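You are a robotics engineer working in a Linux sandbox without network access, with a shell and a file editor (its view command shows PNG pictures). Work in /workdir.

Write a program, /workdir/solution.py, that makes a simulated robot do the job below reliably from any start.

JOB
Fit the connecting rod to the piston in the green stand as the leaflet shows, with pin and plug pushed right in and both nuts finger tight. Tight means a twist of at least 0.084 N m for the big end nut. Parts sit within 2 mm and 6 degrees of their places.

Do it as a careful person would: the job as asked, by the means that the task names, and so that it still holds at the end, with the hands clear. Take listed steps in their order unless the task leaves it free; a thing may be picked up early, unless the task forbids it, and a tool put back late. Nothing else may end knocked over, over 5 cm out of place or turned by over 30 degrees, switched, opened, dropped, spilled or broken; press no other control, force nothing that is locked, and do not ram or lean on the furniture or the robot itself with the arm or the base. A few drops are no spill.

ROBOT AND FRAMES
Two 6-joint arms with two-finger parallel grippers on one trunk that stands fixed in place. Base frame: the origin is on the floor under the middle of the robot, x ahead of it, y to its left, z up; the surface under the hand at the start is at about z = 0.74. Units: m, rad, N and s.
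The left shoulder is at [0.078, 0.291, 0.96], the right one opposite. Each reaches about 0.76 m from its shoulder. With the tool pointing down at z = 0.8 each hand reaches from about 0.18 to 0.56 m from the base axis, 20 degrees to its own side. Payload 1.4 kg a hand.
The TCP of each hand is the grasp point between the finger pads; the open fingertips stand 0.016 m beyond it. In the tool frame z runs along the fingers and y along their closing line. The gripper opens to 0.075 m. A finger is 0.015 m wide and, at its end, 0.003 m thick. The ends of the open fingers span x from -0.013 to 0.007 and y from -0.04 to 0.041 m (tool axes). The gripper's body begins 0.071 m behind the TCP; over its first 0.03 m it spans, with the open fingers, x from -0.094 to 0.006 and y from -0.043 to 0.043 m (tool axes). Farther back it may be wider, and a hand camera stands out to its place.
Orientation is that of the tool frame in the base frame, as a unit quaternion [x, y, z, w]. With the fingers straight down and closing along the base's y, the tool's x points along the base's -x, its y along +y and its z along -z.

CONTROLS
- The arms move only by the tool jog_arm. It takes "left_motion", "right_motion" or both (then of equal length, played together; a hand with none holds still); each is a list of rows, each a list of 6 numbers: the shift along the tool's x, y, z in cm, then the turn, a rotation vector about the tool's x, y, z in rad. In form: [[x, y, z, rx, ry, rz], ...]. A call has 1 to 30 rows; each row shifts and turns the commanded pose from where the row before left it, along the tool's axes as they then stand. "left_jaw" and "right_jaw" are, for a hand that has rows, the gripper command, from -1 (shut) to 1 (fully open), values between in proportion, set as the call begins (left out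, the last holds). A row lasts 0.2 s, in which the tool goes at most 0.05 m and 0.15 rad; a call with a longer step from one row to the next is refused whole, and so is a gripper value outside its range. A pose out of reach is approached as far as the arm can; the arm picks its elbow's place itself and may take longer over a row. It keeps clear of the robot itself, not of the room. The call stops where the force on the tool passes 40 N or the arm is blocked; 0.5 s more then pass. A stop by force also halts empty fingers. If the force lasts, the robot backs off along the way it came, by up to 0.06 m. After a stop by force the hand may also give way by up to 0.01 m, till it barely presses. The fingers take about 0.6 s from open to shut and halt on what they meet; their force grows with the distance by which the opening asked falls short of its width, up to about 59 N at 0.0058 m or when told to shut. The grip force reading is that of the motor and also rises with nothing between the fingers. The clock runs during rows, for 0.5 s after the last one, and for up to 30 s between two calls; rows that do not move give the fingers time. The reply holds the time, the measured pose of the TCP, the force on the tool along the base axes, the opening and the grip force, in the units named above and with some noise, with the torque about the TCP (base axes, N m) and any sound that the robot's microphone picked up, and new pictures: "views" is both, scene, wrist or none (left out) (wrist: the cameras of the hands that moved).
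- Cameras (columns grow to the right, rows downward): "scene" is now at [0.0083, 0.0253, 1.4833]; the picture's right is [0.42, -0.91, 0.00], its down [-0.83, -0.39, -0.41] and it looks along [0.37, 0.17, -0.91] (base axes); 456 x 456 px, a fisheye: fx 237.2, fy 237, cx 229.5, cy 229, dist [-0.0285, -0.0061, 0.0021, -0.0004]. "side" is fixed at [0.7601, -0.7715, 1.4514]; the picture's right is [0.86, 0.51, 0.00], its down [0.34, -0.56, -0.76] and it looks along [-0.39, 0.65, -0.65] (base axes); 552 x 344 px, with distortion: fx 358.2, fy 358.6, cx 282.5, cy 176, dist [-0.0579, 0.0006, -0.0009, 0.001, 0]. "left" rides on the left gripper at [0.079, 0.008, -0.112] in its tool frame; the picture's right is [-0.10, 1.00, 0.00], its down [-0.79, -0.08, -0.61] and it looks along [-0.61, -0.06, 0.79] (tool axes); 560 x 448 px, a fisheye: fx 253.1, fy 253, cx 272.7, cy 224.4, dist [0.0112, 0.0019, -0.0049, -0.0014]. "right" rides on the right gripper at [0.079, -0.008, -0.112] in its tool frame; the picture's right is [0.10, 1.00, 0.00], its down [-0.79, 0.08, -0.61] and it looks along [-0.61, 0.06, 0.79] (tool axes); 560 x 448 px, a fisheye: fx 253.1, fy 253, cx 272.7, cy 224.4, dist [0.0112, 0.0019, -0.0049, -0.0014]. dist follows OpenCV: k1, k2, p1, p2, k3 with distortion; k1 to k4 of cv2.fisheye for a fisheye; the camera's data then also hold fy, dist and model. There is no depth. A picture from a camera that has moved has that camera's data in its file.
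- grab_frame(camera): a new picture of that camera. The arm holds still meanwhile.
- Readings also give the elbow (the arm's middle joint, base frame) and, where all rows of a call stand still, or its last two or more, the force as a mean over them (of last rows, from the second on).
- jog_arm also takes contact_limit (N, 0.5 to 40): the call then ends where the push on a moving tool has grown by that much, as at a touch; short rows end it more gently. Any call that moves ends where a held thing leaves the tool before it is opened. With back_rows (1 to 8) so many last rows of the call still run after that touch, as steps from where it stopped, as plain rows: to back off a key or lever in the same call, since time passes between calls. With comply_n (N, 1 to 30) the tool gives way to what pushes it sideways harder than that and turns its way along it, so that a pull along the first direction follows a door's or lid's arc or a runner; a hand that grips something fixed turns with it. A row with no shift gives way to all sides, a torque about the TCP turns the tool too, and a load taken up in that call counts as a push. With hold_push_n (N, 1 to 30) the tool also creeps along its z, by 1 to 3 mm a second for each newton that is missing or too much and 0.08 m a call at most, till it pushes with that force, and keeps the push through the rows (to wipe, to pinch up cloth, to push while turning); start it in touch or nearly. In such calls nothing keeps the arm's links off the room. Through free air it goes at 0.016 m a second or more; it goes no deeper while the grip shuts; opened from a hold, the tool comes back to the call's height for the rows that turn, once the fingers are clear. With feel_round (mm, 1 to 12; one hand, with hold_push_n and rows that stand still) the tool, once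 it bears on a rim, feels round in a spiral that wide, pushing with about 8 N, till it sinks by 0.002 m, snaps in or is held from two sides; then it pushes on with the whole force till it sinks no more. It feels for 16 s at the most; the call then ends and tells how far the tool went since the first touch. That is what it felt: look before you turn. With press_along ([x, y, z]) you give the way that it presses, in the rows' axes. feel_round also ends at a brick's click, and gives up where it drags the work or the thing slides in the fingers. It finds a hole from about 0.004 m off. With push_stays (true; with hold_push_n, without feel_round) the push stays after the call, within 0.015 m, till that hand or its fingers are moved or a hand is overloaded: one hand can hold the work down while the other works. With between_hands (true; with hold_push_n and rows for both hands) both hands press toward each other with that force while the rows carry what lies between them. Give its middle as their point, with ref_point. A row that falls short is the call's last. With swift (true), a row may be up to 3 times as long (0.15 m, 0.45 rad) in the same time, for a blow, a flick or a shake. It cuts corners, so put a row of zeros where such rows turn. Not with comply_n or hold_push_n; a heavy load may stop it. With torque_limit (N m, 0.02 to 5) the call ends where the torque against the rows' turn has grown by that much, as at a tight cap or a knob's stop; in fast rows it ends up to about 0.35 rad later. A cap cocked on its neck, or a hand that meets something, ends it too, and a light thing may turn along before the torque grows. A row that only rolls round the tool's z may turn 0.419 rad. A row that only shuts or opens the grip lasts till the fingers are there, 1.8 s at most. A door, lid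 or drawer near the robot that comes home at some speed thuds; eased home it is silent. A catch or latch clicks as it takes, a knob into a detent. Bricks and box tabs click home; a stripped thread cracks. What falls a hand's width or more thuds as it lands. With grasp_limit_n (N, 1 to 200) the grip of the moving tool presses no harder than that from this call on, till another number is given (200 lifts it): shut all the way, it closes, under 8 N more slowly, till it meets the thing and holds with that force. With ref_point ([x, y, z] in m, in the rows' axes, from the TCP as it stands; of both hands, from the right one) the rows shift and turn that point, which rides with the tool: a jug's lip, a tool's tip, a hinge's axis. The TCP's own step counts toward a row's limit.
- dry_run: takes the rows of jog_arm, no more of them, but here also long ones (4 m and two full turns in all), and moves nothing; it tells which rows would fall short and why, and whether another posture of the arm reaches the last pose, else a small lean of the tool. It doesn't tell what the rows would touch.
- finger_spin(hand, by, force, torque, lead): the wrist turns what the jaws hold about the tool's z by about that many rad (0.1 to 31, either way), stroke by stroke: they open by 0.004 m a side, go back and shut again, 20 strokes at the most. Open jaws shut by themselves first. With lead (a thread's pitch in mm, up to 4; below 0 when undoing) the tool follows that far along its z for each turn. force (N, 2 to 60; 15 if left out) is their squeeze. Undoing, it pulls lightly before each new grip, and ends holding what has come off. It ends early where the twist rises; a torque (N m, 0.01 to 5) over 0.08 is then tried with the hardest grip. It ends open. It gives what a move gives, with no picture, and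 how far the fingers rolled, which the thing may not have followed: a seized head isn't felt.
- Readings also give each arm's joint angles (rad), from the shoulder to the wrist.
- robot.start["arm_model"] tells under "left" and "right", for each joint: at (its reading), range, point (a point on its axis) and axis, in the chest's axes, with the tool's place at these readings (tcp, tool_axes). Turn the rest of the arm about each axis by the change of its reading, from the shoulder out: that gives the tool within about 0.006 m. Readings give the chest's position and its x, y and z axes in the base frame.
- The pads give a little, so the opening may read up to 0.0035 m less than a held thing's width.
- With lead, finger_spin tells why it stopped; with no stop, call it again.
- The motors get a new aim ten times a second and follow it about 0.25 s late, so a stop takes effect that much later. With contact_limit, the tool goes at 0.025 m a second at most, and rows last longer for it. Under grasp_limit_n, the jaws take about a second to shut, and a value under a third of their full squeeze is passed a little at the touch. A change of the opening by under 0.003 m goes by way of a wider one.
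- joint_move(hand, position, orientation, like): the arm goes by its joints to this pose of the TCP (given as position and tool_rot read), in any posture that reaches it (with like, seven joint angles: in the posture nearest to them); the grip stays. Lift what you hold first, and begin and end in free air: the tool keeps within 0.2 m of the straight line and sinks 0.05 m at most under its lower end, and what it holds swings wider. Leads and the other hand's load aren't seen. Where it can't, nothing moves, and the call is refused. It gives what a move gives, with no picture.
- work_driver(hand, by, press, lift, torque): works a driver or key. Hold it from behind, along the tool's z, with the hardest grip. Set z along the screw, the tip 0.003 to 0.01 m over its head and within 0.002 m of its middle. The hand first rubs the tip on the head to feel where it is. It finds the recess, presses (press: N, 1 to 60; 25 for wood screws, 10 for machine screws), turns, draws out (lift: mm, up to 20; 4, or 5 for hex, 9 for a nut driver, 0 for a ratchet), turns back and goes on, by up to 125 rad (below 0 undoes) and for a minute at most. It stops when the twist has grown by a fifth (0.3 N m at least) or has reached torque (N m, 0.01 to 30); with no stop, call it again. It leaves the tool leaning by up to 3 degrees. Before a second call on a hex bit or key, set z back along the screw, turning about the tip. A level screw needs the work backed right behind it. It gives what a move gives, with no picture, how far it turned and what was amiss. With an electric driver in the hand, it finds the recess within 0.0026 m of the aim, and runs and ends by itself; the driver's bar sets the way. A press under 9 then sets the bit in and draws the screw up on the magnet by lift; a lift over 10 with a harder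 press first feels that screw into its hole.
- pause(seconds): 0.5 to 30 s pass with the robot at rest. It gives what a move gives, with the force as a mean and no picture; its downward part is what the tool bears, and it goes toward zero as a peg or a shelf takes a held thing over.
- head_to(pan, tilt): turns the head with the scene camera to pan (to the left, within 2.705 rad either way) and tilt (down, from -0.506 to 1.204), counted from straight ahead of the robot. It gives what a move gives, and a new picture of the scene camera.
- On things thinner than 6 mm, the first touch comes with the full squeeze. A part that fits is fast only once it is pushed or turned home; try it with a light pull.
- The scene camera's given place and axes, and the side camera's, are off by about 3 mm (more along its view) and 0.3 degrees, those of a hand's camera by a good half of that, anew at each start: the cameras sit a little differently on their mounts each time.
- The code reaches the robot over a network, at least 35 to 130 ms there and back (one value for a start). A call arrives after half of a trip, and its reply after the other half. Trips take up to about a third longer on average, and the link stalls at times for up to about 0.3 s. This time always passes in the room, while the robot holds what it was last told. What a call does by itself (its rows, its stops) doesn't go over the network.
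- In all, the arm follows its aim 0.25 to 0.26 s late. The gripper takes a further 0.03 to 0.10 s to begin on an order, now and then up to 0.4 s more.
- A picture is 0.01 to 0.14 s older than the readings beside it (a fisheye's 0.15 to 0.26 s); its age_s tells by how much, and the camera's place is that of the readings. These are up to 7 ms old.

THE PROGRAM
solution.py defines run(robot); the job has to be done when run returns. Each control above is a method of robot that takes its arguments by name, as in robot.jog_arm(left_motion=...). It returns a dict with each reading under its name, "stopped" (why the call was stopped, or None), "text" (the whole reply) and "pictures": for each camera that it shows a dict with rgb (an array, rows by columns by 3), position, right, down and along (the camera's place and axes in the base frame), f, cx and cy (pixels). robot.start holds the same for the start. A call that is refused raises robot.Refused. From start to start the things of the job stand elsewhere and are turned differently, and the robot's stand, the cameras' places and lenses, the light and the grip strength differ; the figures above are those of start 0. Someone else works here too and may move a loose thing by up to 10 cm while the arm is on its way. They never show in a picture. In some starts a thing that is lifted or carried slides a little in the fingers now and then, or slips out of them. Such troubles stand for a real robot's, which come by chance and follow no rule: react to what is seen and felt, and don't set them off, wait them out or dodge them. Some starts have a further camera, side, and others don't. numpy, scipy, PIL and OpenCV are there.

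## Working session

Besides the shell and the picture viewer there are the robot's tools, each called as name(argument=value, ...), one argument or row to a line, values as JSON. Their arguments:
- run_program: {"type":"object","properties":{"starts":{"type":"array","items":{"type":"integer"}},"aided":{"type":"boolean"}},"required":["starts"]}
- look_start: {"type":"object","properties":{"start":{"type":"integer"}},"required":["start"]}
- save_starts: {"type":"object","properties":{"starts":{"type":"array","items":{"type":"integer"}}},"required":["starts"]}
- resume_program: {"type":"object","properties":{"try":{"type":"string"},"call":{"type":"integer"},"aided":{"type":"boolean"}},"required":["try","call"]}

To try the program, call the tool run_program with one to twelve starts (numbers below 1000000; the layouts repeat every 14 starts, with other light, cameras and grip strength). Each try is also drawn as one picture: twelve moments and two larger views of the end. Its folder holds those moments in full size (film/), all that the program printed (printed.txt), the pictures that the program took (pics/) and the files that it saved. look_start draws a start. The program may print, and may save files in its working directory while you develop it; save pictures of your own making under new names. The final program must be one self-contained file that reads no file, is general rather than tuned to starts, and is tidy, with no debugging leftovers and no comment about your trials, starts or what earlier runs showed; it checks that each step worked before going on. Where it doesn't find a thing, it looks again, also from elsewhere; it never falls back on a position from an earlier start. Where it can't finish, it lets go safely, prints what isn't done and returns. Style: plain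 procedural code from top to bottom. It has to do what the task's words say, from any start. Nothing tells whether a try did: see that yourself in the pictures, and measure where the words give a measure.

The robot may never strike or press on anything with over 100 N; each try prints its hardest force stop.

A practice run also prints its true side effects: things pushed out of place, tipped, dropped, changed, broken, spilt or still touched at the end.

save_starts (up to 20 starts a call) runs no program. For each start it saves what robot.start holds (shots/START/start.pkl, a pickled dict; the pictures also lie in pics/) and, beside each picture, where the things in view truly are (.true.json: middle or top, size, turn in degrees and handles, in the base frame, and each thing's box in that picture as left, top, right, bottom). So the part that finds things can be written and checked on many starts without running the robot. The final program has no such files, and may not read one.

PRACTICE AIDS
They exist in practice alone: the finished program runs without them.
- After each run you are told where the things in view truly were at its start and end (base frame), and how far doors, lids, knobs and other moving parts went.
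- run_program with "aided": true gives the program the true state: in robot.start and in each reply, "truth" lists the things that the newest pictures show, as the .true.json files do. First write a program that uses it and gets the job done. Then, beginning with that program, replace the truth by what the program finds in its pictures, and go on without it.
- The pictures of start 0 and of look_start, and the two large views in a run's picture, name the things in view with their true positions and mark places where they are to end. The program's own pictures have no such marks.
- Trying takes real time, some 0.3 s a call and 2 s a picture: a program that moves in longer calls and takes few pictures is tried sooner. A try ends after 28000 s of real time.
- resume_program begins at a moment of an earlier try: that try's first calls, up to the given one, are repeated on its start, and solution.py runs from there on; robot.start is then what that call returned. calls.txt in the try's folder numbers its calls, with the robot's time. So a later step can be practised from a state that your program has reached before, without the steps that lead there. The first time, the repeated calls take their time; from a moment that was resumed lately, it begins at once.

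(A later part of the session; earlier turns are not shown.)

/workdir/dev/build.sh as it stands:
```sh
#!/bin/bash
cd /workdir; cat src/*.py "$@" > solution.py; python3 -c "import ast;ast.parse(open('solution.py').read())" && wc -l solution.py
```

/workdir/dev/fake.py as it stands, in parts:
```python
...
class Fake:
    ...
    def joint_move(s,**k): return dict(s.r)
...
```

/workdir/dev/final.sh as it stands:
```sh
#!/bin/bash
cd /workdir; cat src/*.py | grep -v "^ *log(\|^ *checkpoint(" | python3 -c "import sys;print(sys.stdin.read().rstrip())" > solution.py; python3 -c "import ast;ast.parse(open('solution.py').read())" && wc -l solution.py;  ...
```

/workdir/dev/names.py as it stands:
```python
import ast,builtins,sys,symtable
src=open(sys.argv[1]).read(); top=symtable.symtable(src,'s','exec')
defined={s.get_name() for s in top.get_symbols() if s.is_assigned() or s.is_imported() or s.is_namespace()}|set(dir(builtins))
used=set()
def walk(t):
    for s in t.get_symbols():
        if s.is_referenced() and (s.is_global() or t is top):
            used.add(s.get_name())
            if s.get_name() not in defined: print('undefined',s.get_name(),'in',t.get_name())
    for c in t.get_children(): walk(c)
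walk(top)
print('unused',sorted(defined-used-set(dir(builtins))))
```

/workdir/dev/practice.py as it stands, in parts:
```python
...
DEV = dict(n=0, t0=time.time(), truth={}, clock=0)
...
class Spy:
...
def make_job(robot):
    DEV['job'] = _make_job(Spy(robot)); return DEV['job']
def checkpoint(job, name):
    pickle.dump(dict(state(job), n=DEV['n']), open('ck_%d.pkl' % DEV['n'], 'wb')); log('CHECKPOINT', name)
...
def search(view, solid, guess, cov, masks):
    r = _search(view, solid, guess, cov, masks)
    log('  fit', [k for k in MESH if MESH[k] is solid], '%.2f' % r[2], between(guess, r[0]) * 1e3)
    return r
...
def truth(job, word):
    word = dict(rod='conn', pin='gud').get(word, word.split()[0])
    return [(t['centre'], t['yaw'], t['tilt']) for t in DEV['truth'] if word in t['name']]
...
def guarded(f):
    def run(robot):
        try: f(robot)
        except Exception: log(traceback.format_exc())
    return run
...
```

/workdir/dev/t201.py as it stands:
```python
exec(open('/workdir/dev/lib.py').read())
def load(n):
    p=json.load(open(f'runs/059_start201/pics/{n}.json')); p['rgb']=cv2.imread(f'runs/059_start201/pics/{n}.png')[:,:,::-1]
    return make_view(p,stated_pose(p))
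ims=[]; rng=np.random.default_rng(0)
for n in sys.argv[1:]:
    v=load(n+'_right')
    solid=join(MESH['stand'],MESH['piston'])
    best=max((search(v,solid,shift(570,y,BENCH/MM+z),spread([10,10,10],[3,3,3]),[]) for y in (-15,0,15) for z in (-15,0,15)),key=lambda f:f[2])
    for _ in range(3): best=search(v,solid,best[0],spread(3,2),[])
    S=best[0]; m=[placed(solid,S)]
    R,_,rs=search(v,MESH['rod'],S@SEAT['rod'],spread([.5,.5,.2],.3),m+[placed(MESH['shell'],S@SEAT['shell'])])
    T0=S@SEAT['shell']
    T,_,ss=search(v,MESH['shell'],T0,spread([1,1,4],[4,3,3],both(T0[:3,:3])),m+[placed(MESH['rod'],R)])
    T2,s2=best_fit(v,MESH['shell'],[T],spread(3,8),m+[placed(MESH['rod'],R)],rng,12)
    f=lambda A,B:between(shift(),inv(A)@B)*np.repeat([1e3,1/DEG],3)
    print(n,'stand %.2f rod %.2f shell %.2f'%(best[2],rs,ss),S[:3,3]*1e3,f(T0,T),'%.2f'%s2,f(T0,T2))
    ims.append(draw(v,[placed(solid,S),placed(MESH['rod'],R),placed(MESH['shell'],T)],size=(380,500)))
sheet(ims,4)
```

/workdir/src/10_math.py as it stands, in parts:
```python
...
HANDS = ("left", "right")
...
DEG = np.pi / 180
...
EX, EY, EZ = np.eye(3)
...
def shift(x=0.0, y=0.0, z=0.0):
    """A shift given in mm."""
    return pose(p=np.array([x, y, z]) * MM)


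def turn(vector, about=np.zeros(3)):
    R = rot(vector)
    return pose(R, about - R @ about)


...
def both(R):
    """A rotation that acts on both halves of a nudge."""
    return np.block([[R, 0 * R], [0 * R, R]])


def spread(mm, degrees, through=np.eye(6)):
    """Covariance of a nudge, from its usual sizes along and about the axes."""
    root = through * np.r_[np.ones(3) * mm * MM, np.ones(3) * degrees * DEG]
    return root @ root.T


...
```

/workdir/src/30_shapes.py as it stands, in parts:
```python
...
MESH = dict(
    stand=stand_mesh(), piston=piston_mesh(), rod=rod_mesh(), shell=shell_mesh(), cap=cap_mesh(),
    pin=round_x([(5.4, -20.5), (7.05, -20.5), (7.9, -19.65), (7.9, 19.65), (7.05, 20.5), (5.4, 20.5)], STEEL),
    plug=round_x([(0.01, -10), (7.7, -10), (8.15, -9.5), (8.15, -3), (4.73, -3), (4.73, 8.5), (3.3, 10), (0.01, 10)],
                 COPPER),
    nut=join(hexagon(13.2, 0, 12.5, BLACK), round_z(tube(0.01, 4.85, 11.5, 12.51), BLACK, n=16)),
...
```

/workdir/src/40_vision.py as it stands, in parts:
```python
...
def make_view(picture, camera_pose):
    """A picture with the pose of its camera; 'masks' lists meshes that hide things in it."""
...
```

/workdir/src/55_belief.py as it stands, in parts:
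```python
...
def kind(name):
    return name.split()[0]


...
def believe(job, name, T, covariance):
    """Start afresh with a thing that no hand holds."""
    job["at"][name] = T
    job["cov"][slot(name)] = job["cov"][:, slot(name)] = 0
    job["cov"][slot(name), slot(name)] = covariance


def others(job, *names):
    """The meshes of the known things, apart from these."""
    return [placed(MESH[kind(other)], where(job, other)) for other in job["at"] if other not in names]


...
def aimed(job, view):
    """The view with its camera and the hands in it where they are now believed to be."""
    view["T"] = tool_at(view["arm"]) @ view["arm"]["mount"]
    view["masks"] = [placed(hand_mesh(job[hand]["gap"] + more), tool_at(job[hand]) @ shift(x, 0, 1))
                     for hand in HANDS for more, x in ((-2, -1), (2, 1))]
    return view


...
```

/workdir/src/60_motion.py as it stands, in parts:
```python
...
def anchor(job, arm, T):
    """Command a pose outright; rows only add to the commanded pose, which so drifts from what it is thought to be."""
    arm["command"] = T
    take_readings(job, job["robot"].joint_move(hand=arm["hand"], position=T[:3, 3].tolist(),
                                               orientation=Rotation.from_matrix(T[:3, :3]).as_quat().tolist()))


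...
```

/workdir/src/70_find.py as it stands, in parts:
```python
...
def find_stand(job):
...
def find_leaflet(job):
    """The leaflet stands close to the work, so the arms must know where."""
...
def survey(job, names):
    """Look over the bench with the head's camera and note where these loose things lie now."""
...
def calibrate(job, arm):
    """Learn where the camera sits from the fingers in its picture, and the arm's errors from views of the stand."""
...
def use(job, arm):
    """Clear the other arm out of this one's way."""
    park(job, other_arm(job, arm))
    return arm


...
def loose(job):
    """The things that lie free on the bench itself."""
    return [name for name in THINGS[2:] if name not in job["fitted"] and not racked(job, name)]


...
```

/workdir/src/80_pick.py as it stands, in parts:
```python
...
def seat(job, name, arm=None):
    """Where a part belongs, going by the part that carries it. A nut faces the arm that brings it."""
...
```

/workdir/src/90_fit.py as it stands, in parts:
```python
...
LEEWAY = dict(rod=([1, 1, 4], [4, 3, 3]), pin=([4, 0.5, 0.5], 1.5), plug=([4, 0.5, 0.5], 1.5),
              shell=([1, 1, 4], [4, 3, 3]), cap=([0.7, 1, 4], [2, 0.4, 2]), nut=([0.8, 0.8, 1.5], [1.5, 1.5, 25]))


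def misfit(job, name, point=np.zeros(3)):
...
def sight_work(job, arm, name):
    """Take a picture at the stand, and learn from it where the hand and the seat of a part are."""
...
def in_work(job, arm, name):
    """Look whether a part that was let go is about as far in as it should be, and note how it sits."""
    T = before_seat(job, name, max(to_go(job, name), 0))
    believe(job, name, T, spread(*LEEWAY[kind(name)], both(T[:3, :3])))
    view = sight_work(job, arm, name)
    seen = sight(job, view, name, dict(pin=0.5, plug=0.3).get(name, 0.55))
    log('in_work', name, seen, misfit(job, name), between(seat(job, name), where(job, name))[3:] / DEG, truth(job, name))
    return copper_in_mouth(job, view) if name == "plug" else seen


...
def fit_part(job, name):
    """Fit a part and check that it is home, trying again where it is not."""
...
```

View /workdir/v/a.png

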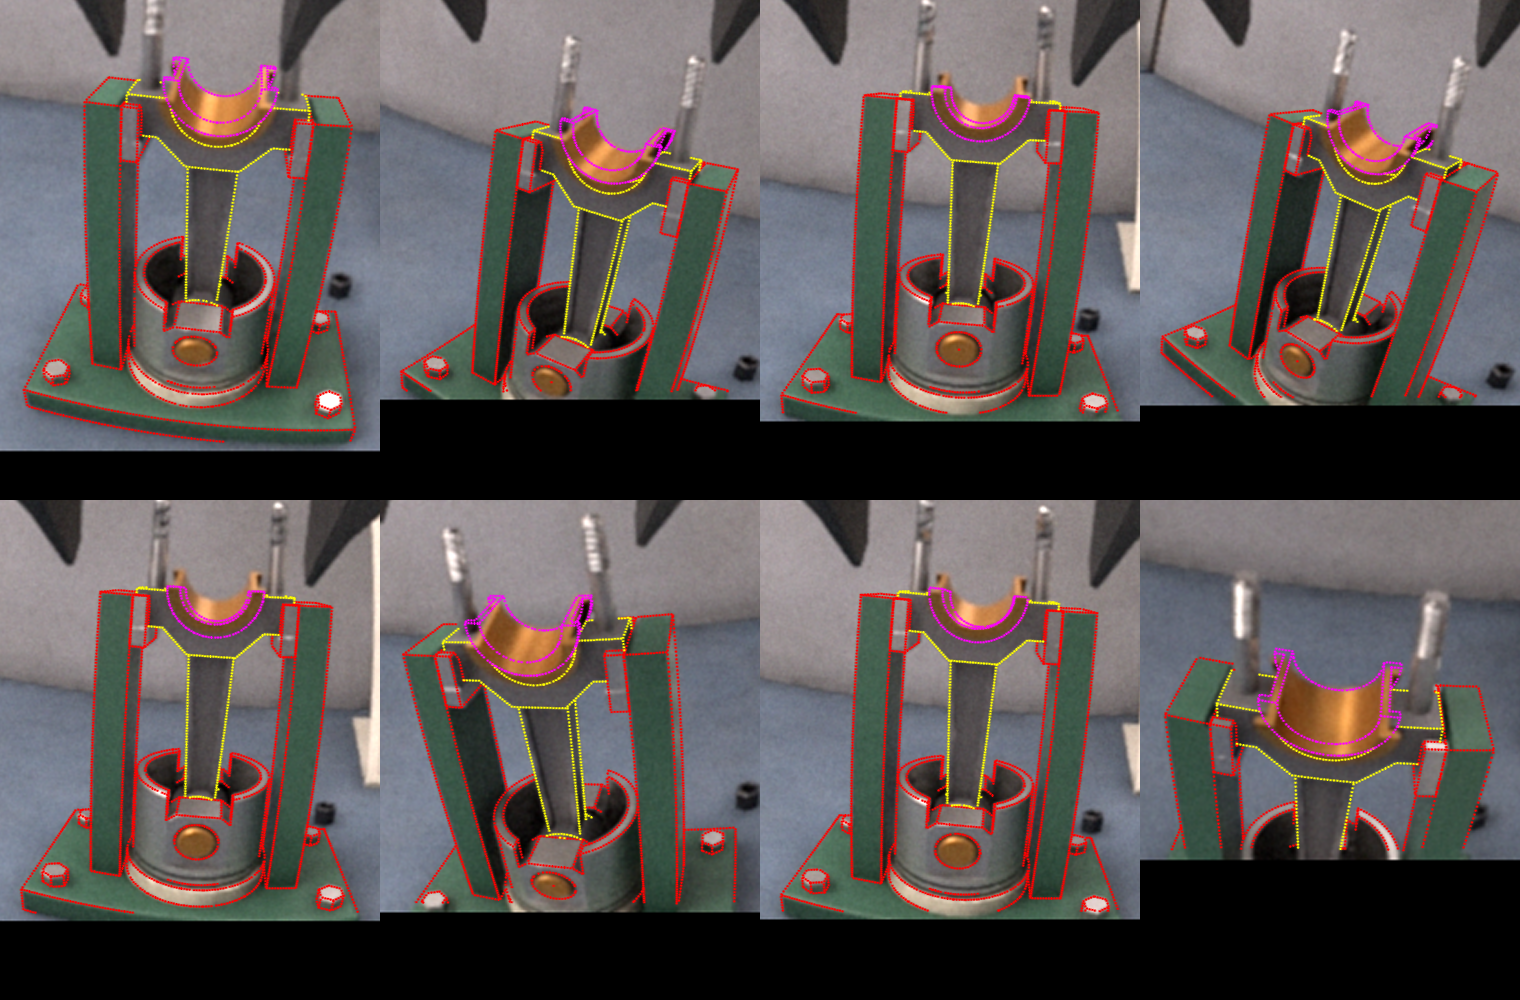

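```bash
cd /workdir; sed -i 's/^    T2,s2=best_fit.*/    T2,s2=best_fit(v,MESH["shell"],[T0@shift(-6*s,0,4)@turn(-EY*s*18*DEG) for s in (1,-1)],spread([2,1,2],[5,5,3]),m+[placed(MESH["rod"],R)],rng,3); T=T2/' dev/t201.py; python3 dev/t201.py 321 323 407 572; grep -n "def best_fit" -A16 src/45_spot.py; sed -n 48,260p src/80_pick.py; awk '$1>=225 && $1<=275' runs/059_start201/calls.txt | tr '\n' ';'; ls runs/059_start201/pics | grep png | awk '{print NR": "$0}' | grep -E " 3(10|21|23)_"; grep grab_frame runs/059_start201/calls.txt | awk '{print NR": "$0}' | sed -n 50,75p | tr '\n' ';'; ls runs/059_start201/pics | head -12 | tr '\n' ' '
```

```text
321 stand 0.66 rod 0.67 shell 0.51 [576.6  19.2 750.7] [ -6.8   0.3   6.3  -2.2 -18.1  -1.3] 0.83 [ -6.8   0.3   6.3  -2.2 -18.1  -1.3]
323 stand 0.65 rod 0.63 shell 0.53 [570.7  21.6 751.6] [ -6.7  -0.2   6.2  -1.4 -18.   -1.2] 0.81 [ -6.7  -0.2   6.2  -1.4 -18.   -1.2]
407 stand 0.64 rod 0.61 shell 0.52 [575.1  17.7 752.8] [ -6.6   0.4   5.6  -1.4 -18.4  -1.1] 0.78 [ -6.6   0.4   5.6  -1.4 -18.4  -1.1]
572 stand 0.65 rod 0.69 shell 0.56 [580.6  25.7 749.8] [ -5.2   0.3   5.8  -1.2 -18.5  -0.9] 0.84 [ -5.2   0.3   5.8  -1.2 -18.5  -0.9]
107:def best_fit(view, solid, guesses, covariance, masks, random, rounds, shade=None):
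108-    """The best of many fits that begin near the guesses, or near the best one so far.
109-
110-    With a shade, a fit counts for less where it does not lie on that."""
111-    def tried(guess):
112-        T, _, score = fit([view], solid, guess, covariance, masks)
113-        if shade is None:
114-            return T, score, score
115-        inside, low = silhouette(view, placed(solid, T), 6)
116-        within, around = (lookup(shade, np.argwhere(mask)[None, :32000, ::-1] + low).mean() if mask.any() else 0
117-                          for mask in (inside, grown(inside, 5) & ~grown(inside, 1)))
118-        return T, score * min(within / 0.35, 1) + 0.2 * (within - 2 * around - 0.4), score + within - 2 * around
119-
120-    fits = [tried(T) for T in guesses]
121-    for _ in range(rounds * bool(fits)):
122-        fits.append(tried(nudge(max(fits, key=lambda f: f[2])[0], random.multivariate_normal(np.zeros(6), covariance))))
123-    return max(fits, key=lambda f: f[2], default=(None, 0.0))[:2]
def fitting_grasps(job, name):
    """The grasps in which a thing can be fitted. 'tool' is the tool's pose in the frame of a likeness of it."""
    tip, width, leans = FITTING_GRASP[kind(name)]
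    grasps = []
    for arm, (rank, lean) in itertools.product(ready_arms(job), enumerate(leans)):
        G = grasp_pose(tip, lean)
        q, spare = joints_for(arm, seat(job, name, arm) @ np.array([STANDOFF[kind(name)] @ G, G]))
        if spare.min() > 0.08 and clearance(job, arm, q, BODY_BALLS, [name]).min() > 0.003:
            cost = 0.15 * rank + 0.1 / spare.min()
            grasps += [dict(arm=arm, like=S, tool=G, width=width, cost=cost + 0.3 * abs(np.sin(3 * bearing(S[:3, 0]))),
                            stretched=q[:, 2].min() < 0.45) for S in likenesses(name)]
    return [plan for plan in grasps if not plan["stretched"]] or grasps


def pinch_grasps(job, name, leans, tilts):
    """Grasps that are good enough to move a resting thing, for pairs of a lean and a tilt to the side."""
    T, grasps = job["at"][name], []
    floor = lowest(name, T) + 3.5 * MM
    end = T @ RESTS[name][0][0] if name == "plug" and abs(T[2, 0]) < 0.1 else T  # it is to be laid down nose first
    for (point, closing, width, cost), back in itertools.product(PINCHES[kind(name)], (-1, 1)):
        centre, slope = apply(T, np.array(point) * MM), T[2, :3] @ closing
        if abs(slope) < 0.35 and centre[2] > middle(name, T)[2] - 8 * MM:
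            heading, tilt = bearing(T[:3, :3] @ closing) + back * np.pi / 2, tilts * 14 / width - back * slope
            R = rot(EZ * heading) @ rot(EX * tilt[:, None]) @ tool_axes(0, leans[:, None])
            tips = centre + 3 * MM * R[..., 2]
            bottom = tips[:, 2] - np.abs(R[:, 2]) @ [6.5, opening(width) / 2, 1.5] * MM
            higher = np.maximum(floor - bottom, 0)
            tools = inv(T) @ pose(R, tips + higher[:, None] * EZ - R @ TIP)
            costs = cost + 0.3 * np.abs(leans) + 6 * tilts ** 2 + 0.5 * np.maximum(higher / MM - 5.5, 0)
            grasps += [dict(arm=arm, like=shift(), tool=G, width=width, cost=total, end=end)
                       for arm in ready_arms(job) for G, total in zip(tools, costs)]
    return grasps


def tips_needed(name, T):
    """By how many quarter turns a resting thing has to be tipped before it can be taken for fitting."""
    x, _, z = T[2, :3]
    return round(dict(rod=1 - abs(x), pin=abs(x), plug=abs(x), nut=1 - abs(z)).get(kind(name), 1 - z))


def tipping_grasps(job, name):
    """Grasps in which a thing can be swung about the closing line, so that it falls on a better side when let go."""
    T, grasps = job["at"][name], []
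    for lean in np.array([48, 40, -30, -38]) * DEG:
        for plan in pinch_grasps(job, name, np.array([lean]), np.zeros(1)):
            tool = T @ plan["tool"]
            end = turn(tool[:3, 1] * np.sign(lean) * 78 * DEG, apply(tool, TIP)) @ T
            if tips_needed(name, end) < tips_needed(name, T):
                grasps.append(dict(plan, end=end))
    return grasps


def opening(width):
    return min(width + 16, 75)


def strain(job, name, arm, width, tools):
    """How awkward it is for an arm to grasp a thing at these tool poses and lift it; infinite where it cannot."""
    q, spare = joints_for(arm, np.array([tools, shift(z=25) @ tools]))
    cost, reached = np.full(len(tools), np.inf), spare.min(0) > 0.05
    q, spare = q[:, reached], spare.min(0)[reached]
    support = ["bench", "block"] if raised(job, name) else ["bench"]
    room = np.minimum(clearance(job, arm, q, BODY_BALLS, [name]) - 0.002,
                      clearance(job, arm, q, finger_balls(opening(width)), [name] + support)).min(0)
    cramped = np.where(room > -0.001, 0.005 / (room + 0.003), np.inf)
    cost[reached] = 0.1 * norm(q[0, :, 4:]) ** 2 + 0.08 / spare + cramped
    return cost + sum(0.7 * (np.abs((tools - T) * [1, 1, 1, 30]).max((1, 2)) < 0.15) for T in job["tried"])


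def ranked(job, name, grasps):
    """Those of the grasps that can be made on the thing where it lies, the easiest first."""
    found = []
    for hand, width in sorted({(plan["arm"]["hand"], plan["width"]) for plan in grasps}):
        group = [plan for plan in grasps if plan["arm"] is job[hand] and plan["width"] == width]
        tools = job["at"][name] @ np.array([plan["like"] @ plan["tool"] for plan in group])
        found += [dict(plan, cost=plan["cost"] + more)
                  for plan, more in zip(group, strain(job, name, job[hand], width, tools)) if more < np.inf]
    return sorted(found, key=lambda plan: plan["cost"])


def handier_place(job, name, grasps, wanted):
    """One of the grasps, with a 'goal' for the tool that sets the thing down where a wanted grasp can be made."""
    T, random, n = job["at"][name], job["random"], 1200
    centre, balls = middle(name, T) * [1, 1, 0], box_balls(name)
    spots = apply(job["at"]["stand"], random.uniform([-0.28, -0.33, 0], [-0.05, 0.33, 0], (n, 3))) * [1, 1, 0]
    yaws = random.uniform(-np.pi, np.pi, n)
    moves = pose(rot(EZ * yaws[:, None]), spots) @ pose(p=-centre)
    room = box_room(job, (moves @ T @ pose(p=balls[:, None, :3]))[..., :3, 3].swapaxes(0, 1), balls[:, 3], [name])
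    free = (room > 0.025) & (spots[:, 0] > 0.3)
    moves, cost = moves[free], (norm(spots - centre) + 0.1 * np.abs(yaws))[free] + 0.01 / room[free]
    wanted = sorted(wanted, key=lambda plan: plan["cost"])[:14]
    if wanted:
        cost += 2 * np.min([strain(job, name, plan["arm"], plan["width"], moves @ T @ plan["like"] @ plan["tool"])
                            + plan["cost"] for plan in wanted], axis=0)
    choices = []
    for plan in grasps:
        chosen = [other["tool"] for other in choices if other["arm"] is plan["arm"]]
        if len(choices) < 12 and all(norm(between(plan["tool"], G)) > 0.35 for G in chosen):
            tool = plan["end"] @ plan["tool"]
            fingers = apply(tool, finger_balls(opening(plan["width"]))[:, :3])
            bottom = min(lowest(name, plan["end"]), fingers[:, 2].min() - 4 * MM)
            goals = moves @ pose(p=(BENCH + MM - bottom) * EZ) @ tool
            total = plan["cost"] + cost + strain(job, name, plan["arm"], plan["width"], goals)
            choices.append(dict(plan, goal=goals[total.argmin()], cost=total.min()))
    return min((plan for plan in choices if plan["cost"] < np.inf), key=lambda plan: plan["cost"], default=None)


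def plan_grasp(job, name):
    """A grasp for fitting a thing, or else one with a goal on the bench that brings such a grasp nearer."""
    tipped = tips_needed(name, job["at"][name])
    wanted = tipping_grasps(job, name) if tipped else fitting_grasps(job, name)
    direct = ranked(job, name, wanted)
    awkward = name == "plug" and name in job["fallen"] and raised(job, name)  # its rails leave little of it to grip
    plan, cost = None, direct[0]["cost"] + 3 * awkward if direct else np.inf
    if cost > 2:
        n = 2400 // len(PINCHES[kind(name)])
        leans, tilts = job["random"].triangular(-20, 48, 56, n) * DEG, job["random"].triangular(-28, 0, 28, n) * DEG
        shifting = ranked(job, name, pinch_grasps(job, name, leans, tilts))
        if shifting and wanted and cost > shifting[0]["cost"] + 1:
            plan = handier_place(job, name, shifting, wanted)
    if direct and not plan:
        plan = handier_place(job, name, direct, []) if tipped else direct[0]
    if not plan:
        raise Unfinished("no hand can take the %s from where it lies to its place" % name)
    log('plan', name, plan['arm']['hand'] + ' %.1f' % plan['cost'], plan.get('goal', [None])[0], direct and direct[0]['cost'])
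    return plan


def hover(job, name, plan):
    """Bring the open fingers over a thing, checking its place in pictures on the way. False if it is not there."""
    arm, G, width = plan["arm"], plan["tool"], plan["width"]
    least = 0.35 if name in job["fallen"] else dict(pin=0.35, nut=0.42).get(kind(name), 0.5)
    if "goal" not in plan and name not in ("rod", "cap"):  # a steeper view tells how far ahead a small part lies
        T = job["at"][name] @ G
        steps = np.outer([50, 30, 0, -20], T[:3, 2] * [1, 1, 0]) + np.outer([95, 85, 80, 70], EZ)
        overs = pose(p=steps * MM) @ T
        for over in overs[strain(job, name, arm, width, overs) < np.inf][:1]:
            travel(job, arm, over, gap=opening(width))
            sight(job, look(job, arm), name, least)
    travel(job, arm, shift(z=25) @ job["at"][name] @ G, gap=opening(width), exact=True)
    view, points = look(job, arm), middle(name, job["at"][name]) + 4 * MM * np.eye(3)
    return sight(job, view, name, least) or hidden(view["T"][:3, 3], points, join(*others(job, name))).any()


def shut_at(job, arm, T, slack, force):
    """Bring the fingertips to a tool pose, to within so many mm along and across the tool, and shut them."""
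    trim(job, arm, TIP, apply(T, TIP), T[:3, 2], *slack)
    relax(job, arm)
    trim(job, arm, TIP, apply(T, TIP), T[:3, 2], *slack)
    set_gap(job, arm, 0, grasp_limit_n=force)
    log('  shut', arm['gap'], (apply(inv(T) @ tool_at(arm), TIP) - TIP) * 1e3)


def grasp(job, name, plan):
    """Take a thing and lift it a little. False if it is no longer there or does not sit well in the fingers."""
    arm, G, width, exact = use(job, plan["arm"]), plan["tool"], plan["width"], "goal" not in plan
    job["at"][name] = job["at"][name] @ plan["like"]
    job["tried"].append(job["at"][name] @ G)
    railed = name in RACK and raised(job, name)
    if not hover(job, name, plan):
        return False
    T, widest = job["at"][name] @ G, width + (0.5 if railed else 3)
    follow(job, arm, line(shift(z=25) @ T, T, 4))
    for back in range(5 if railed else 1):  # go right up to a part's rails, and draw back while the fingers meet them
        aim = T @ shift(z=0.7 * railed - 0.8 * back) if exact else shift(z=1.3 * back) @ T
        shut_at(job, arm, aim, (0.8, 1.3) if exact and name != "rod" else (1.5, 1.5), 45 if name == "rod" else 30)
        if arm["gap"] < widest:
            break
        set_gap(job, arm, opening(width))
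    if not (width - 5 if exact else 7) < arm["gap"] < widest:
        set_gap(job, arm, opening(width))
        rise(job, arm)
        job["fallen"].append(name)
        return False
    missed = apply(inv(T) @ tool_at(arm), TIP) - TIP
    arm.update(holds=name, grip=pose(p=-missed * [1, 0, 1]) @ inv(G), taken=tool_at(arm))
    follow(job, arm, line(tool_at(arm), shift(z=30) @ T, 5), wait=2)
    log('grasp', name, arm['hand'], arm['gap'], between(inv(G), arm['grip']) * 1e3)
    if exact and not sight_held(job, look(job, arm), [1.5, 1, 1.5], [2, 4, 2]):
        put_down(job, arm, T)
    return arm["holds"] == name


def rise(job, arm):
    follow(job, arm, line(tool_at(arm), shift(z=30) @ tool_at(arm), 8))


def release(job, arm):
    """Take the strain off the arm and open the fingers. The plug is let go under the push, or it would slide out."""
    name = arm["holds"]
    gap = arm["gap"] + (7 if name == "shell" else 14)  # beside the shell, the stand's guides leave little room
    T, arm["holds"] = where(job, name), None
    believe(job, name, T, spread(2, 3))
    if name == "plug" and T[2, 3] > BENCH + 0.04:
        send(job, arm, [], gap=21, rest=4)
    relax(job, arm)
    set_gap(job, arm, gap)


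def put_down(job, arm, T):
    """Lower the tool to this pose, let go and rise again."""
    follow(job, arm, line(tool_at(arm), T, 4))
    lower(job, arm, TIP, np.clip((tool_at(arm) - T)[2, 3] / MM + 1, 0, 8))
    release(job, arm)
    rise(job, arm)


def pick(job, name):
    """Take a thing with a grasp in which it can be fitted, after moving or tipping it if need be."""
    misses = 0
    for _ in range(7):
        locate(job, name)
        plan = plan_grasp(job, name)
225 401.0 s jog_arm;226 401.9 s jog_arm;227 402.9 s jog_arm;228 403.9 s jog_arm;229 405.4 s jog_arm;230 406.8 s jog_arm;231 410.3 s jog_arm;232 413.0 s jog_arm;233 417.0 s jog_arm;234 417.1 s grab_frame;235 423.2 s jog_arm;236 423.3 s grab_frame;237 430.7 s jog_arm;238 430.8 s grab_frame;239 433.2 s jog_arm;240 433.9 s joint_move;241 434.0 s grab_frame;242 436.6 s jog_arm;243 437.6 s jog_arm;244 438.5 s jog_arm;245 439.5 s jog_arm;246 440.5 s jog_arm;247 441.5 s jog_arm;248 442.4 s jog_arm;249 443.4 s jog_arm;250 445.1 s jog_arm;251 447.9 s jog_arm;252 447.9 s grab_frame;253 454.7 s jog_arm;254 455.5 s joint_move;255 455.5 s grab_frame;256 459.9 s jog_arm;257 459.9 s grab_frame;258 461.2 s jog_arm;259 462.2 s jog_arm;260 463.2 s jog_arm;261 464.2 s jog_arm;262 465.1 s jog_arm;263 466.1 s jog_arm;264 467.2 s jog_arm;265 468.2 s jog_arm;266 469.9 s jog_arm;267 471.3 s jog_arm;268 474.7 s jog_arm;269 477.0 s jog_arm;270 477.1 s grab_frame;271 478.7 s jog_arm;272 479.6 s jog_arm;273 480.6 s jog_arm;274 481.6 s jog_arm;275 482.9 s jog_arm;58: 310_right.png
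59: 321_right.png
60: 323_right.png
50: 257 459.9 s grab_frame;51: 270 477.1 s grab_frame;52: 281 492.9 s grab_frame;53: 283 496.4 s grab_frame;54: 286 510.0 s grab_frame;55: 289 519.0 s grab_frame;56: 291 525.5 s grab_frame;57: 294 533.1 s grab_frame;58: 296 539.4 s grab_frame;59: 299 546.8 s grab_frame;60: 302 558.3 s grab_frame;61: 307 576.7 s grab_frame;62: 311 590.4 s grab_frame;63: 314 601.8 s grab_frame;64: 317 614.5 s grab_frame;65: 320 626.4 s grab_frame;66: 323 639.5 s grab_frame;67: 326 650.8 s grab_frame;68: 329 661.7 s grab_frame;69: 332 671.8 s grab_frame;70: 335 682.6 s grab_frame;71: 338 693.3 s grab_frame;72: 342 706.9 s grab_frame;73: 346 719.4 s grab_frame;74: 349 729.3 s grab_frame;75: 352 739.1 s grab_frame;000_left.json 000_left.png 000_right.json 000_right.png 000_scene.json 000_scene.png 000_side.json 000_side.png 007_scene.json 007_scene.png 008_scene.json 008_scene.png 
```

View /workdir/v/a.png

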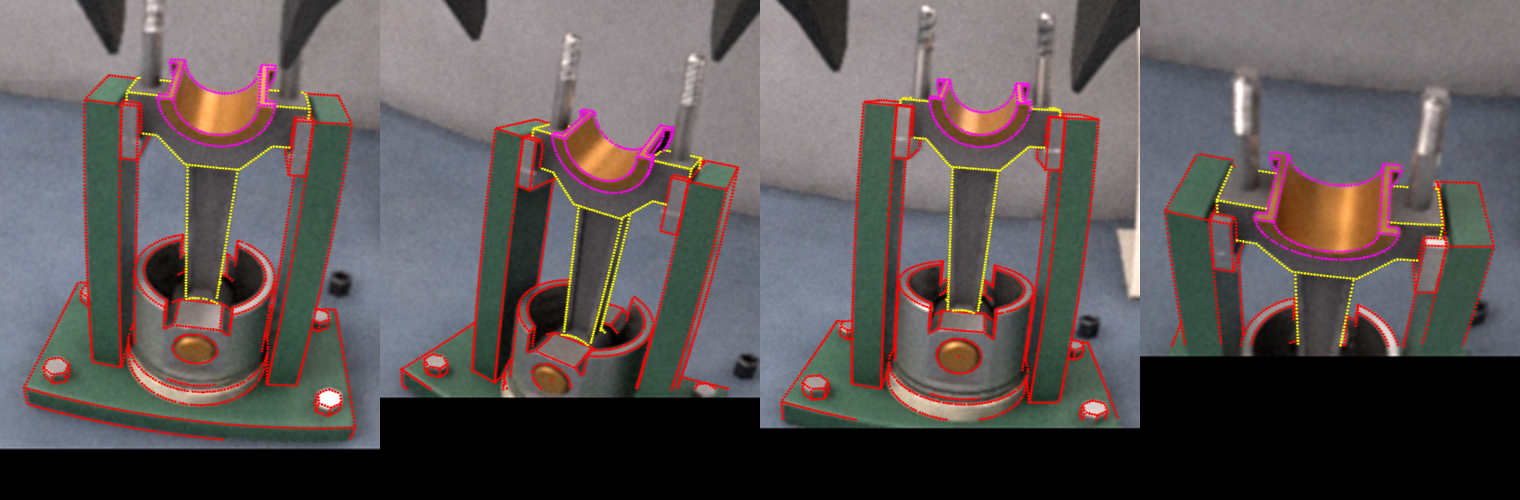

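save_starts(
  starts=[201],
)

```text
shots/201: start.pkl, pics/000_scene.true.json, pics/000_right.true.json, pics/000_left.true.json, pics/000_side.true.json
```

```bash
cd /workdir; python3 - <<'E'
p='src/90_fit.py'; s=open(p).read()
s=s.replace('''nut=([0.8, 0.8, 1.5], [1.5, 1.5, 25]))
''','''nut=([0.8, 0.8, 1.5], [1.5, 1.5, 25]))
PERCHED = shift(-6.7, 0, 6.2) @ turn(-18 * DEG * EY)  # how the shell rests where its far flange has landed on the rod
''',1)
s=s.replace('''    believe(job, name, T, spread(*LEEWAY[kind(name)], both(T[:3, :3])))
    view = sight_work(job, arm, name)
''','''    leeway = spread(*LEEWAY[kind(name)], both(T[:3, :3]))
    believe(job, name, T, leeway)
    view = sight_work(job, arm, name)
    if name == "shell":
        guesses = [seat(job, name), seat(job, name) @ PERCHED]
        scores = [search(aimed(job, view), MESH[name], guess, leeway, others(job, name))[2] for guess in guesses]
        job["at"][name] = guesses[np.argmax(scores)]
''',1)
open(p,'w').write(s)
E
diff -r src old/src_059; grep -n "def stand_mesh" -A12 src/30_shapes.py; grep -n "def likenesses" -A6 src/80_pick.py
cat > dev/x201.py <<'E'
def run(robot):
    class R: pass
    first = pickle.load(open('/workdir/shots/201/start.pkl', 'rb'))
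    r = R(); r.start = first; r.Refused = robot.Refused
    job = make_job(r); job['robot'] = Spy(robot)
    for hand in HANDS:
        job['robot'].joint_move(hand=hand, position=list(first[hand + '_position']), orientation=list(first[hand + '_tool_rot']), like=list(first[hand + '_joint angles']))
    for hand in HANDS:
        anchor(job, job[hand], job[hand]["read"])
    find_stand(job); find_leaflet(job)
    for name in ('rod', 'pin', 'plug'):
        job['fitted'].append(name); believe(job, name, seat(job, name), spread([0.5, 0.5, 0.2], 0.3)); job['bringer'][name] = 'right'
    survey(job, [n for n in loose(job) if n != 'shell'])
    believe(job, 'shell', seat(job, 'shell'), spread(1, 1)); job['bringer']['shell'] = 'right'
    calibrate(job, use(job, job['right']))
    checkpoint(job, 'cal')
    DEV['limit'] = time.time() - DEV['t0'] + 150
    fit_part(job, 'shell')
    log('done', truth(job, 'shell'))
run = guarded(run)
E
cat > dev/tsh.py <<'E'
exec(open('/workdir/dev/lib.py').read())
import re
out=[]
def log(*a): pass
for d in sorted(glob.glob('runs/05[0-8]*/log.txt'))[::2]:
    for l in open(d):
        m=re.match(r'\[(\d+) .*in_work shell',l)
        if not m: continue
        P=pickle.load(open(d[:-7]+'p%04d.pkl'%int(m[1]),'rb')); job=P['job']; hand=list(P['pictures'])[0]
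        v=make_view(P['pictures'][hand],None); v['arm']=job[hand]; look=lambda j,a: aimed(j,v)
        T=seat(job,'shell'); lee=spread(*LEEWAY['shell'],both(T[:3,:3])); believe(job,'shell',T,lee); sight_work(job,job[hand],'shell')
        out.append('%.2f/%.2f'%tuple(search(aimed(job,v),MESH['shell'],g,lee,others(job,'shell'))[2] for g in (seat(job,'shell'),seat(job,'shell')@PERCHED)))
print(*out)
E
timeout 60 python3 dev/tsh.py; dev/build.sh dev/practice.py dev/x201.py; grep -n "def anchor" -A14 src/60_motion.py
```

```text
diff -r src/90_fit.py old/src_059/90_fit.py
6d5
< PERCHED = shift(-6.7, 0, 6.2) @ turn(-18 * DEG * EY)  # how the shell rests where its far flange has landed on the rod
188,189c187
<     leeway = spread(*LEEWAY[kind(name)], both(T[:3, :3]))
<     believe(job, name, T, leeway)
---
>     believe(job, name, T, spread(*LEEWAY[kind(name)], both(T[:3, :3])))
191,194d188
<     if name == "shell":
<         guesses = [seat(job, name), seat(job, name) @ PERCHED]
<         scores = [search(aimed(job, view), MESH[name], guess, leeway, others(job, name))[2] for guess in guesses]
<         job["at"][name] = guesses[np.argmax(scores)]
12:def stand_mesh():
13-    pieces = [cuboid((-42.16, 42.16), (-72, 72), (0, 13), GREEN), round_z(tube(29.1, 32.93, 13, 23), CREAM, n=40)]
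14-    pocket = mirrored([(16.1, 127.2), (16.1, 148.42), (12.7, 148.42), (10.16, 144.2), (10.16, 135.5)])
15-    for side in (1, -1):
16-        pieces.append(cuboid((-16.17, 16.17), (side * 33.7, side * 47.43), (13, 148.42), GREEN))
17-        pieces.append(loft([[(x, side * y, z) for x, z in pocket] for y in (27.5, 33.7)], STEEL))
18-        pieces += [hexagon(10.08, 13, 19.4, STEEL, (x, side * 60.53)) for x in (-29.23, 29.23)]
19-    return join(*pieces)
20-
21-
22-def piston_mesh():
23-    def wall(radius, side):
24-        start = np.arcsin(13.08 / radius)
31:def likenesses(name):
32-    """The turns after which a thing is the same as before, or becomes so when it is gripped."""
33-    if kind(name) == "nut":
34-        return [turn(EZ * yaw * DEG) for yaw in range(0, 360, 15) if yaw % 60 != 30]
35-    return [shift()] if name == "plug" else [shift(), HALF_TURN]
36-
37-
0.80/0.45 0.90/0.49 0.91/0.49 0.83/0.41 0.89/0.48
2250 solution.py
97:def anchor(job, arm, T):
98-    """Command a pose outright; rows only add to the commanded pose, which so drifts from what it is thought to be."""
99-    arm["command"] = T
100-    take_readings(job, job["robot"].joint_move(hand=arm["hand"], position=T[:3, 3].tolist(),
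101-                                               orientation=Rotation.from_matrix(T[:3, :3]).as_quat().tolist()))
102-
103-
104-def send(job, arm, commands, gap=None, wait=0, rest=0, **options):
105-    """Play commanded tool poses, with still rows before and after them. False if the arm was stopped."""
106-    hand, rows = arm["hand"], [[0.0] * 6] * wait
107-    for goal in commands:
108-        step = between(arm["command"], goal)
109-        n = int(max(norm(step[:3]) / 0.048, norm(step[3:]) / 0.145)) + 1
110-        for i in range(n):
111-            R = nudge(arm["command"], step * i / n)[:3, :3]
```

resume_program(
  try="059_start201",
  call=302,
  aided=true,
)

```text
start 201: the program ran to its end; ended at 628 s after 33 calls; force stops 0; side effects: none; picture: runs/061_start201/film.png
truly, at the start (base frame, m): connecting rod middle [0.53, 0.142, 0.749], turned -72.0 degrees; gudgeon pin middle [0.436, -0.085, 0.758], turned -87.0 degrees; pin plug middle [0.44, -0.13, 0.758], turned -87.0 degrees; bearing shell middle [0.423, -0.322, 0.75], turned -19.0 degrees; rod cap middle [0.59, 0.316, 0.752], turned -42.0 degrees; big end nut middle [0.644, -0.079, 0.746], turned -97.0 degrees; big end nut middle [0.493, -0.285, 0.746], turned -155.0 degrees; pin block middle [0.439, -0.134, 0.747], turned -87.0 degrees; engine piston middle [0.57, 0.0, 0.781], turned -90.0 degrees
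truly, at the end (base frame, m): connecting rod middle [0.57, 0.0, 0.852], turned 89.0 degrees; gudgeon pin middle [0.57, 0.0, 0.786], turned -90.0 degrees; pin plug middle [0.55, 0.0, 0.786], turned -90.0 degrees; bearing shell middle [0.568, 0.0, 0.887], turned -91.0 degrees; rod cap middle [0.59, 0.316, 0.752], turned -42.0 degrees; big end nut middle [0.644, -0.079, 0.746], turned -97.0 degrees; big end nut middle [0.493, -0.285, 0.746], turned -155.0 degrees; engine piston middle [0.57, 0.0, 0.781], turned -90.0 degrees; pin block middle [0.441, -0.136, 0.747], turned -87.0 degrees; leaflet middle [0.743, -0.349, 0.873], turned -102.0 degrees
```

```bash
cd /workdir; d=$(ls -d runs/060*); cat $d/printed.txt; sed -n '/CHECKPOINT cal/,$p' $d/log.txt | cut -c1-170 | tail -70; tail -12 $d/log.txt | cut -c1-200
```

```text
ls: cannot access 'runs/060*': No such file or directory
cat: /printed.txt: No such file or directory
sed: can't read /log.txt: No such file or directory
tail: cannot open '/log.txt' for reading: No such file or directory
```

```bash
cd /workdir; d=runs/061_start201; cat $d/printed.txt; ls $d; tail -50 $d/log.txt | cut -c1-200
```

```text
calls.txt
ck_32.pkl
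ck_33.pkl
film
film.png
log.txt
p0007.pkl
p0008.pkl
p0009.pkl
p0010.pkl
p0011.pkl
p0012.pkl
p0014.pkl
p0016.pkl
p0018.pkl
p0020.pkl
p0022.pkl
p0024.pkl
p0026.pkl
p0028.pkl
p0030.pkl
p0032.pkl
p0033.pkl
pics
printed.txt
solution.py
trace.txt
[12 581s 654s] survey block 2 0 [ 441.5 -137.5  740. ]
[12 581s 654s] survey cap 1 0 [589.7 312.6 740. ]
[12 581s 654s] survey nut 1 2 0 [644.4 -81.9 740. ]
[12 581s 654s] survey nut 2 1 0 [ 492.  -286.5  740. ]
[16 586s 662s] mount 39.800000000000004 [ 1.9  0.9 -1. ] 0.6122114692334183
[16 586s 662s] mount 74.7 [ 1.3  1.  -0.1] 0.5529591458656801
[18 592s 671s]   fit ['stand'] 0.65 [ -1.2  12.2  -1.5  35.3 -15.  -55.9]
[20 597s 680s]   fit ['stand'] 0.70 [-2.4 -2.2  1.5  2.2 -0.4 -3.4]
[22 603s 688s]   fit ['stand'] 0.70 [ 0.7 -0.4  0.3  3.3 -4.5 -2.4]
[24 607s 696s]   fit ['stand'] 0.71 [-1.3  0.1 -0.3  0.   1.  -0.1]
[26 611s 703s]   fit ['stand'] 0.72 [ 1.3 -1.6  0.5 -0.   0.  -3.2]
[28 615s 709s]   fit ['stand'] 0.69 [-0.4  1.1  0.5  2.  -0.2  0.8]
[30 622s 718s]   fit ['stand'] 0.67 [ 0.3 -0.9  0.  -0.   0.2 -0.9]
[32 627s 726s]   fit ['stand'] 0.72 [ 1.2 -2.1  0.1  0.  -1.2 -5.4]
[32 627s 726s] CHECKPOINT cal
[33 627s 729s]   fit ['stand'] 0.72 [ 0.3 -0.4 -0.1  0.8  0.3 -1.4]
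[33 627s 729s]   fit ['rod'] 0.60 [ 0.7  0.6 -0.5 -2.1 -1.  -0.3]
[33 627s 729s]   fit ['rod'] 0.61 [-1.2  0.2 -0.5 -0.8  0.4 -0.7]
[33 627s 729s]   fit ['shell'] 0.60 [  0.1   0.1   2.3 -21.9 -12.7  -6.4]
[33 627s 729s]   fit ['shell'] 0.77 [  0.3  -0.7  -0.8  -9.9  -4.5 -20.4]
[33 627s 729s]   fit ['shell'] 0.76 [  0.5  -0.6  -0.8  -8.5  -5.  -21.2]
[33 627s 730s] in_work shell True [-6.5 -0.6  5.4] [ -0.8 -18.3  -1.1] [([0.568, 0.0, 0.887], -91.0, 18)]
[33 627s 730s] CHECKPOINT shellin
[33 627s 730s] Traceback (most recent call last):
  File "solution.py", line 2220, in run
    try: f(robot)
         ~^^^^^^^
  File "solution.py", line 2248, in run
    fit_part(job, 'shell')
    ~~~~~~~~^^^^^^^^^^^^^^
  File "solution.py", line 2108, in fit_part
    if advance(job, name):
       ~~~~~~~^^^^^^^^^^^
  File "solution.py", line 2098, in advance
    plan = min(fitting_grasps(job, name), key=lambda plan: plan["arm"] is not arm, default=None)
               ~~~~~~~~~~~~~~^^^^^^^^^^^
  File "solution.py", line 1502, in fitting_grasps
    for arm, (rank, lean) in itertools.product(ready_arms(job), enumerate(leans)):
                                               ~~~~~~~~~~^^^^^
  File "solution.py", line 1372, in ready_arms
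    return [job[hand] for hand in HANDS if job[hand]["ready"]]
                                           ~~~~~~~~~^^^^^^^^^
KeyError: 'ready'
```

```bash
cd /workdir; sed -i "s/^    checkpoint(job, 'cal')/    job['left']['ready'] = False; checkpoint(job, 'cal')/; /^    survey/d" dev/x201.py; dev/build.sh dev/practice.py dev/x201.py
```

```text
2249 solution.py
```

resume_program(
  try="059_start201",
  call=302,
  aided=true,
)

```text
start 201: the program ran to its end; ended at 682 s after 72 calls; force stops 0; side effects: none; picture: runs/062_start201/film.png
truly, at the start (base frame, m): connecting rod middle [0.53, 0.142, 0.749], turned -72.0 degrees; gudgeon pin middle [0.436, -0.085, 0.758], turned -87.0 degrees; pin plug middle [0.44, -0.13, 0.758], turned -87.0 degrees; bearing shell middle [0.423, -0.322, 0.75], turned -19.0 degrees; rod cap middle [0.59, 0.316, 0.752], turned -42.0 degrees; big end nut middle [0.644, -0.079, 0.746], turned -97.0 degrees; big end nut middle [0.493, -0.285, 0.746], turned -155.0 degrees; pin block middle [0.439, -0.134, 0.747], turned -87.0 degrees; engine piston middle [0.57, 0.0, 0.781], turned -90.0 degrees
truly, at the end (base frame, m): connecting rod middle [0.57, 0.0, 0.852], turned 90.0 degrees; pin plug middle [0.55, 0.0, 0.786], turned -90.0 degrees; bearing shell middle [0.571, -0.001, 0.881], turned -90.0 degrees; rod cap middle [0.59, 0.316, 0.752], turned -42.0 degrees; big end nut middle [0.644, -0.079, 0.746], turned -97.0 degrees; big end nut middle [0.493, -0.285, 0.746], turned -155.0 degrees; engine piston middle [0.57, 0.0, 0.781], turned -90.0 degrees; pin block middle [0.441, -0.136, 0.747], turned -87.0 degrees; leaflet middle [0.743, -0.349, 0.873], turned -102.0 degrees
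```

```bash
cd /workdir; d=$(ls -d runs/06* | tail -1); cat $d/printed.txt; tail -70 $d/log.txt | cut -c1-170
```

```text
[14 583s 36s] mount 39.800000000000004 [ 2.3  0.8 -1.7] 0.5948973748232449
[14 583s 36s] mount 74.7 [ 1.3  1.  -0.1] 0.5826601581573114
[16 590s 44s]   fit ['stand'] 0.66 [ -0.3  11.5  -1.2  35.5 -16.1 -68.2]
[18 594s 52s]   fit ['stand'] 0.70 [-3.  -3.2  1.9  1.8 -0.8 -1.1]
[20 601s 60s]   fit ['stand'] 0.71 [-1.  -2.6 -0.7  0.6  3.9 -4.5]
[22 604s 66s]   fit ['stand'] 0.70 [-2.2  1.7 -0.4  2.2  2.3  0.5]
[24 608s 73s]   fit ['stand'] 0.71 [ 0.1 -0.4  0.3  0.2 -0.1  1. ]
[26 613s 79s]   fit ['stand'] 0.71 [ 0.8  0.4 -0.4 -1.1 -2.8 -0.8]
[28 620s 88s]   fit ['stand'] 0.65 [-0.4 -0.4  0.3  1.   1.1 -1.2]
[30 625s 95s]   fit ['stand'] 0.72 [ 0.4 -1.  -0.6 -1.5  0.5 -2.3]
[30 625s 95s] CHECKPOINT cal
[31 625s 98s]   fit ['stand'] 0.73 [ 0.3 -0.1 -0.2 -0.1 -0.2 -0.7]
[31 625s 98s]   fit ['rod'] 0.69 [-0.   0.5 -0.6  1.1 -1.  -1.2]
[31 625s 98s]   fit ['shell'] 0.61 [ -0.1   0.4   2.6   2.6 -11.4   3.6]
[31 625s 98s]   fit ['shell'] 0.79 [  0.1  -0.2  -0.5 -20.6  -3.5 -22.7]
[31 625s 98s]   fit ['shell'] 0.79 [  0.1  -0.2  -0.5 -22.1  -4.5 -22.7]
[31 625s 98s] in_work shell True [-6.7 -0.2  5.7] [ -1.4 -18.3  -1.1] [([0.568, 0.0, 0.887], -91.0, 18)]
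[31 625s 98s] CHECKPOINT shellin
[33 631s 105s]   fit ['shell'] 0.87 [ 1.7  0.5 -0.1 -1.8  1.7  2.3]
[36 635s 110s]   fit ['shell'] 0.78 [ 0.5 -0.1 -0.5 -1.2 -0.1 -1.1]
[46 646s 122s]   trim False 9 [1.4 0.7 5.5]
[56 656s 131s]   trim False 9 [1.8 1.4 5.2]
[57 657s 134s]   shut 38.699999999999996 [-5.4  0.6 -0.5]
[58 660s 138s] grasp shell right 38.699999999999996 [5.4 0.  0.5 0.  0.  0. ]
[59 660s 140s]   fit ['shell'] 0.85 [ 1.2  0.2 -0.5 45.2 56.7 15.6]
[62 665s 148s]   fit ['stand'] 0.71 [-0.5  1.1 -0.6  0.7  0.5  1.4]
[62 665s 148s]   fit ['rod'] 0.66 [ 0.2  0.3 -0.1  1.5 -1.4  0.4]
[62 665s 148s]   fit ['shell'] 0.81 [-0.4  0.   0.1  8.4  3.7 -4.4]
[64 669s 155s]   fit ['stand'] 0.66 [ 0.3 -0.4  0.3  0.1 -0.5 -1. ]
[64 669s 155s]   fit ['rod'] 0.62 [-0.3 -0.1  0.2 -0.3 -3.  -0.3]
[64 669s 155s]   fit ['shell'] 0.79 [ 0.1  0.  -0.   1.7 -1.1 -0.1]
[64 669s 155s] near [-0.6 -1.1 18.9] [-0.1  0.3  0.2] lag [  0.6  -0.7 -13.5   1.8   1.3   4. ]
[65 671s 157s]   trim True 1 [-0.8 -0.1 -0.4]
[66 672s 159s] enter 0 0 [-1.3  0.6  9. ]
[67 674s 162s]   work 0.3 0 [-0.8 -0.3  0.7]
[68 677s 167s]   work 1 0.7 [-1.7 -0.6 -3. ]
[72 682s 176s]   fit ['stand'] 0.69 [-0.1 -0.1 -0.2  0.1  0.6 -0.3]
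[72 682s 176s]   fit ['rod'] 0.62 [ 0.1 -0.2 -0.2 -0.2 -0.3  0.1]
[72 682s 176s]   fit ['shell'] 0.83 [  0.2  -0.3   0.2 -43.    0.8  -0.3]
[72 682s 176s]   fit ['shell'] 0.43 [-0.1 -0.3 -8.6  1.5 33.7 -2.1]
[72 682s 176s]   fit ['shell'] 0.83 [  0.5  -0.3   0.1 -44.6   0.5   0.5]
[72 682s 176s] in_work shell True [ 0.1 -0.3  0.2] [-2.6  0.   0. ] [([0.571, -0.001, 0.881], -90.0, 3)]
[72 682s 176s] CHECKPOINT shellin
[72 682s 176s] CHECKPOINT shelldone
[72 682s 176s] done [([0.571, -0.001, 0.881], -90.0, 3)]
```

```bash
cd /workdir; dev/final.sh; cp solution.py old/final_063.py; cp -r src old/src_063; diff solution.py old/final_059.py; grep -nE "log\(|checkpoint|truth|open\(|pickle" solution.py | grep -v "np.log"; python3 -c "import solution; print(solution.PERCHED.round(3))"
```

```text
2142 solution.py
unused ['run']
1722d1721
< PERCHED = shift(-6.7, 0, 6.2) @ turn(-18 * DEG * EY)  # how the shell rests where its far flange has landed on the rod
1900,1901c1899
<     leeway = spread(*LEEWAY[kind(name)], both(T[:3, :3]))
<     believe(job, name, T, leeway)
---
>     believe(job, name, T, spread(*LEEWAY[kind(name)], both(T[:3, :3])))
1903,1906d1900
<     if name == "shell":
<         guesses = [seat(job, name), seat(job, name) @ PERCHED]
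<         scores = [search(aimed(job, view), MESH[name], guess, leeway, others(job, name))[2] for guess in guesses]
<         job["at"][name] = guesses[np.argmax(scores)]
[[ 0.951  0.    -0.309 -0.007]
 [ 0.     1.     0.     0.   ]
 [ 0.309  0.     0.951  0.006]
 [ 0.     0.     0.     1.   ]]
```

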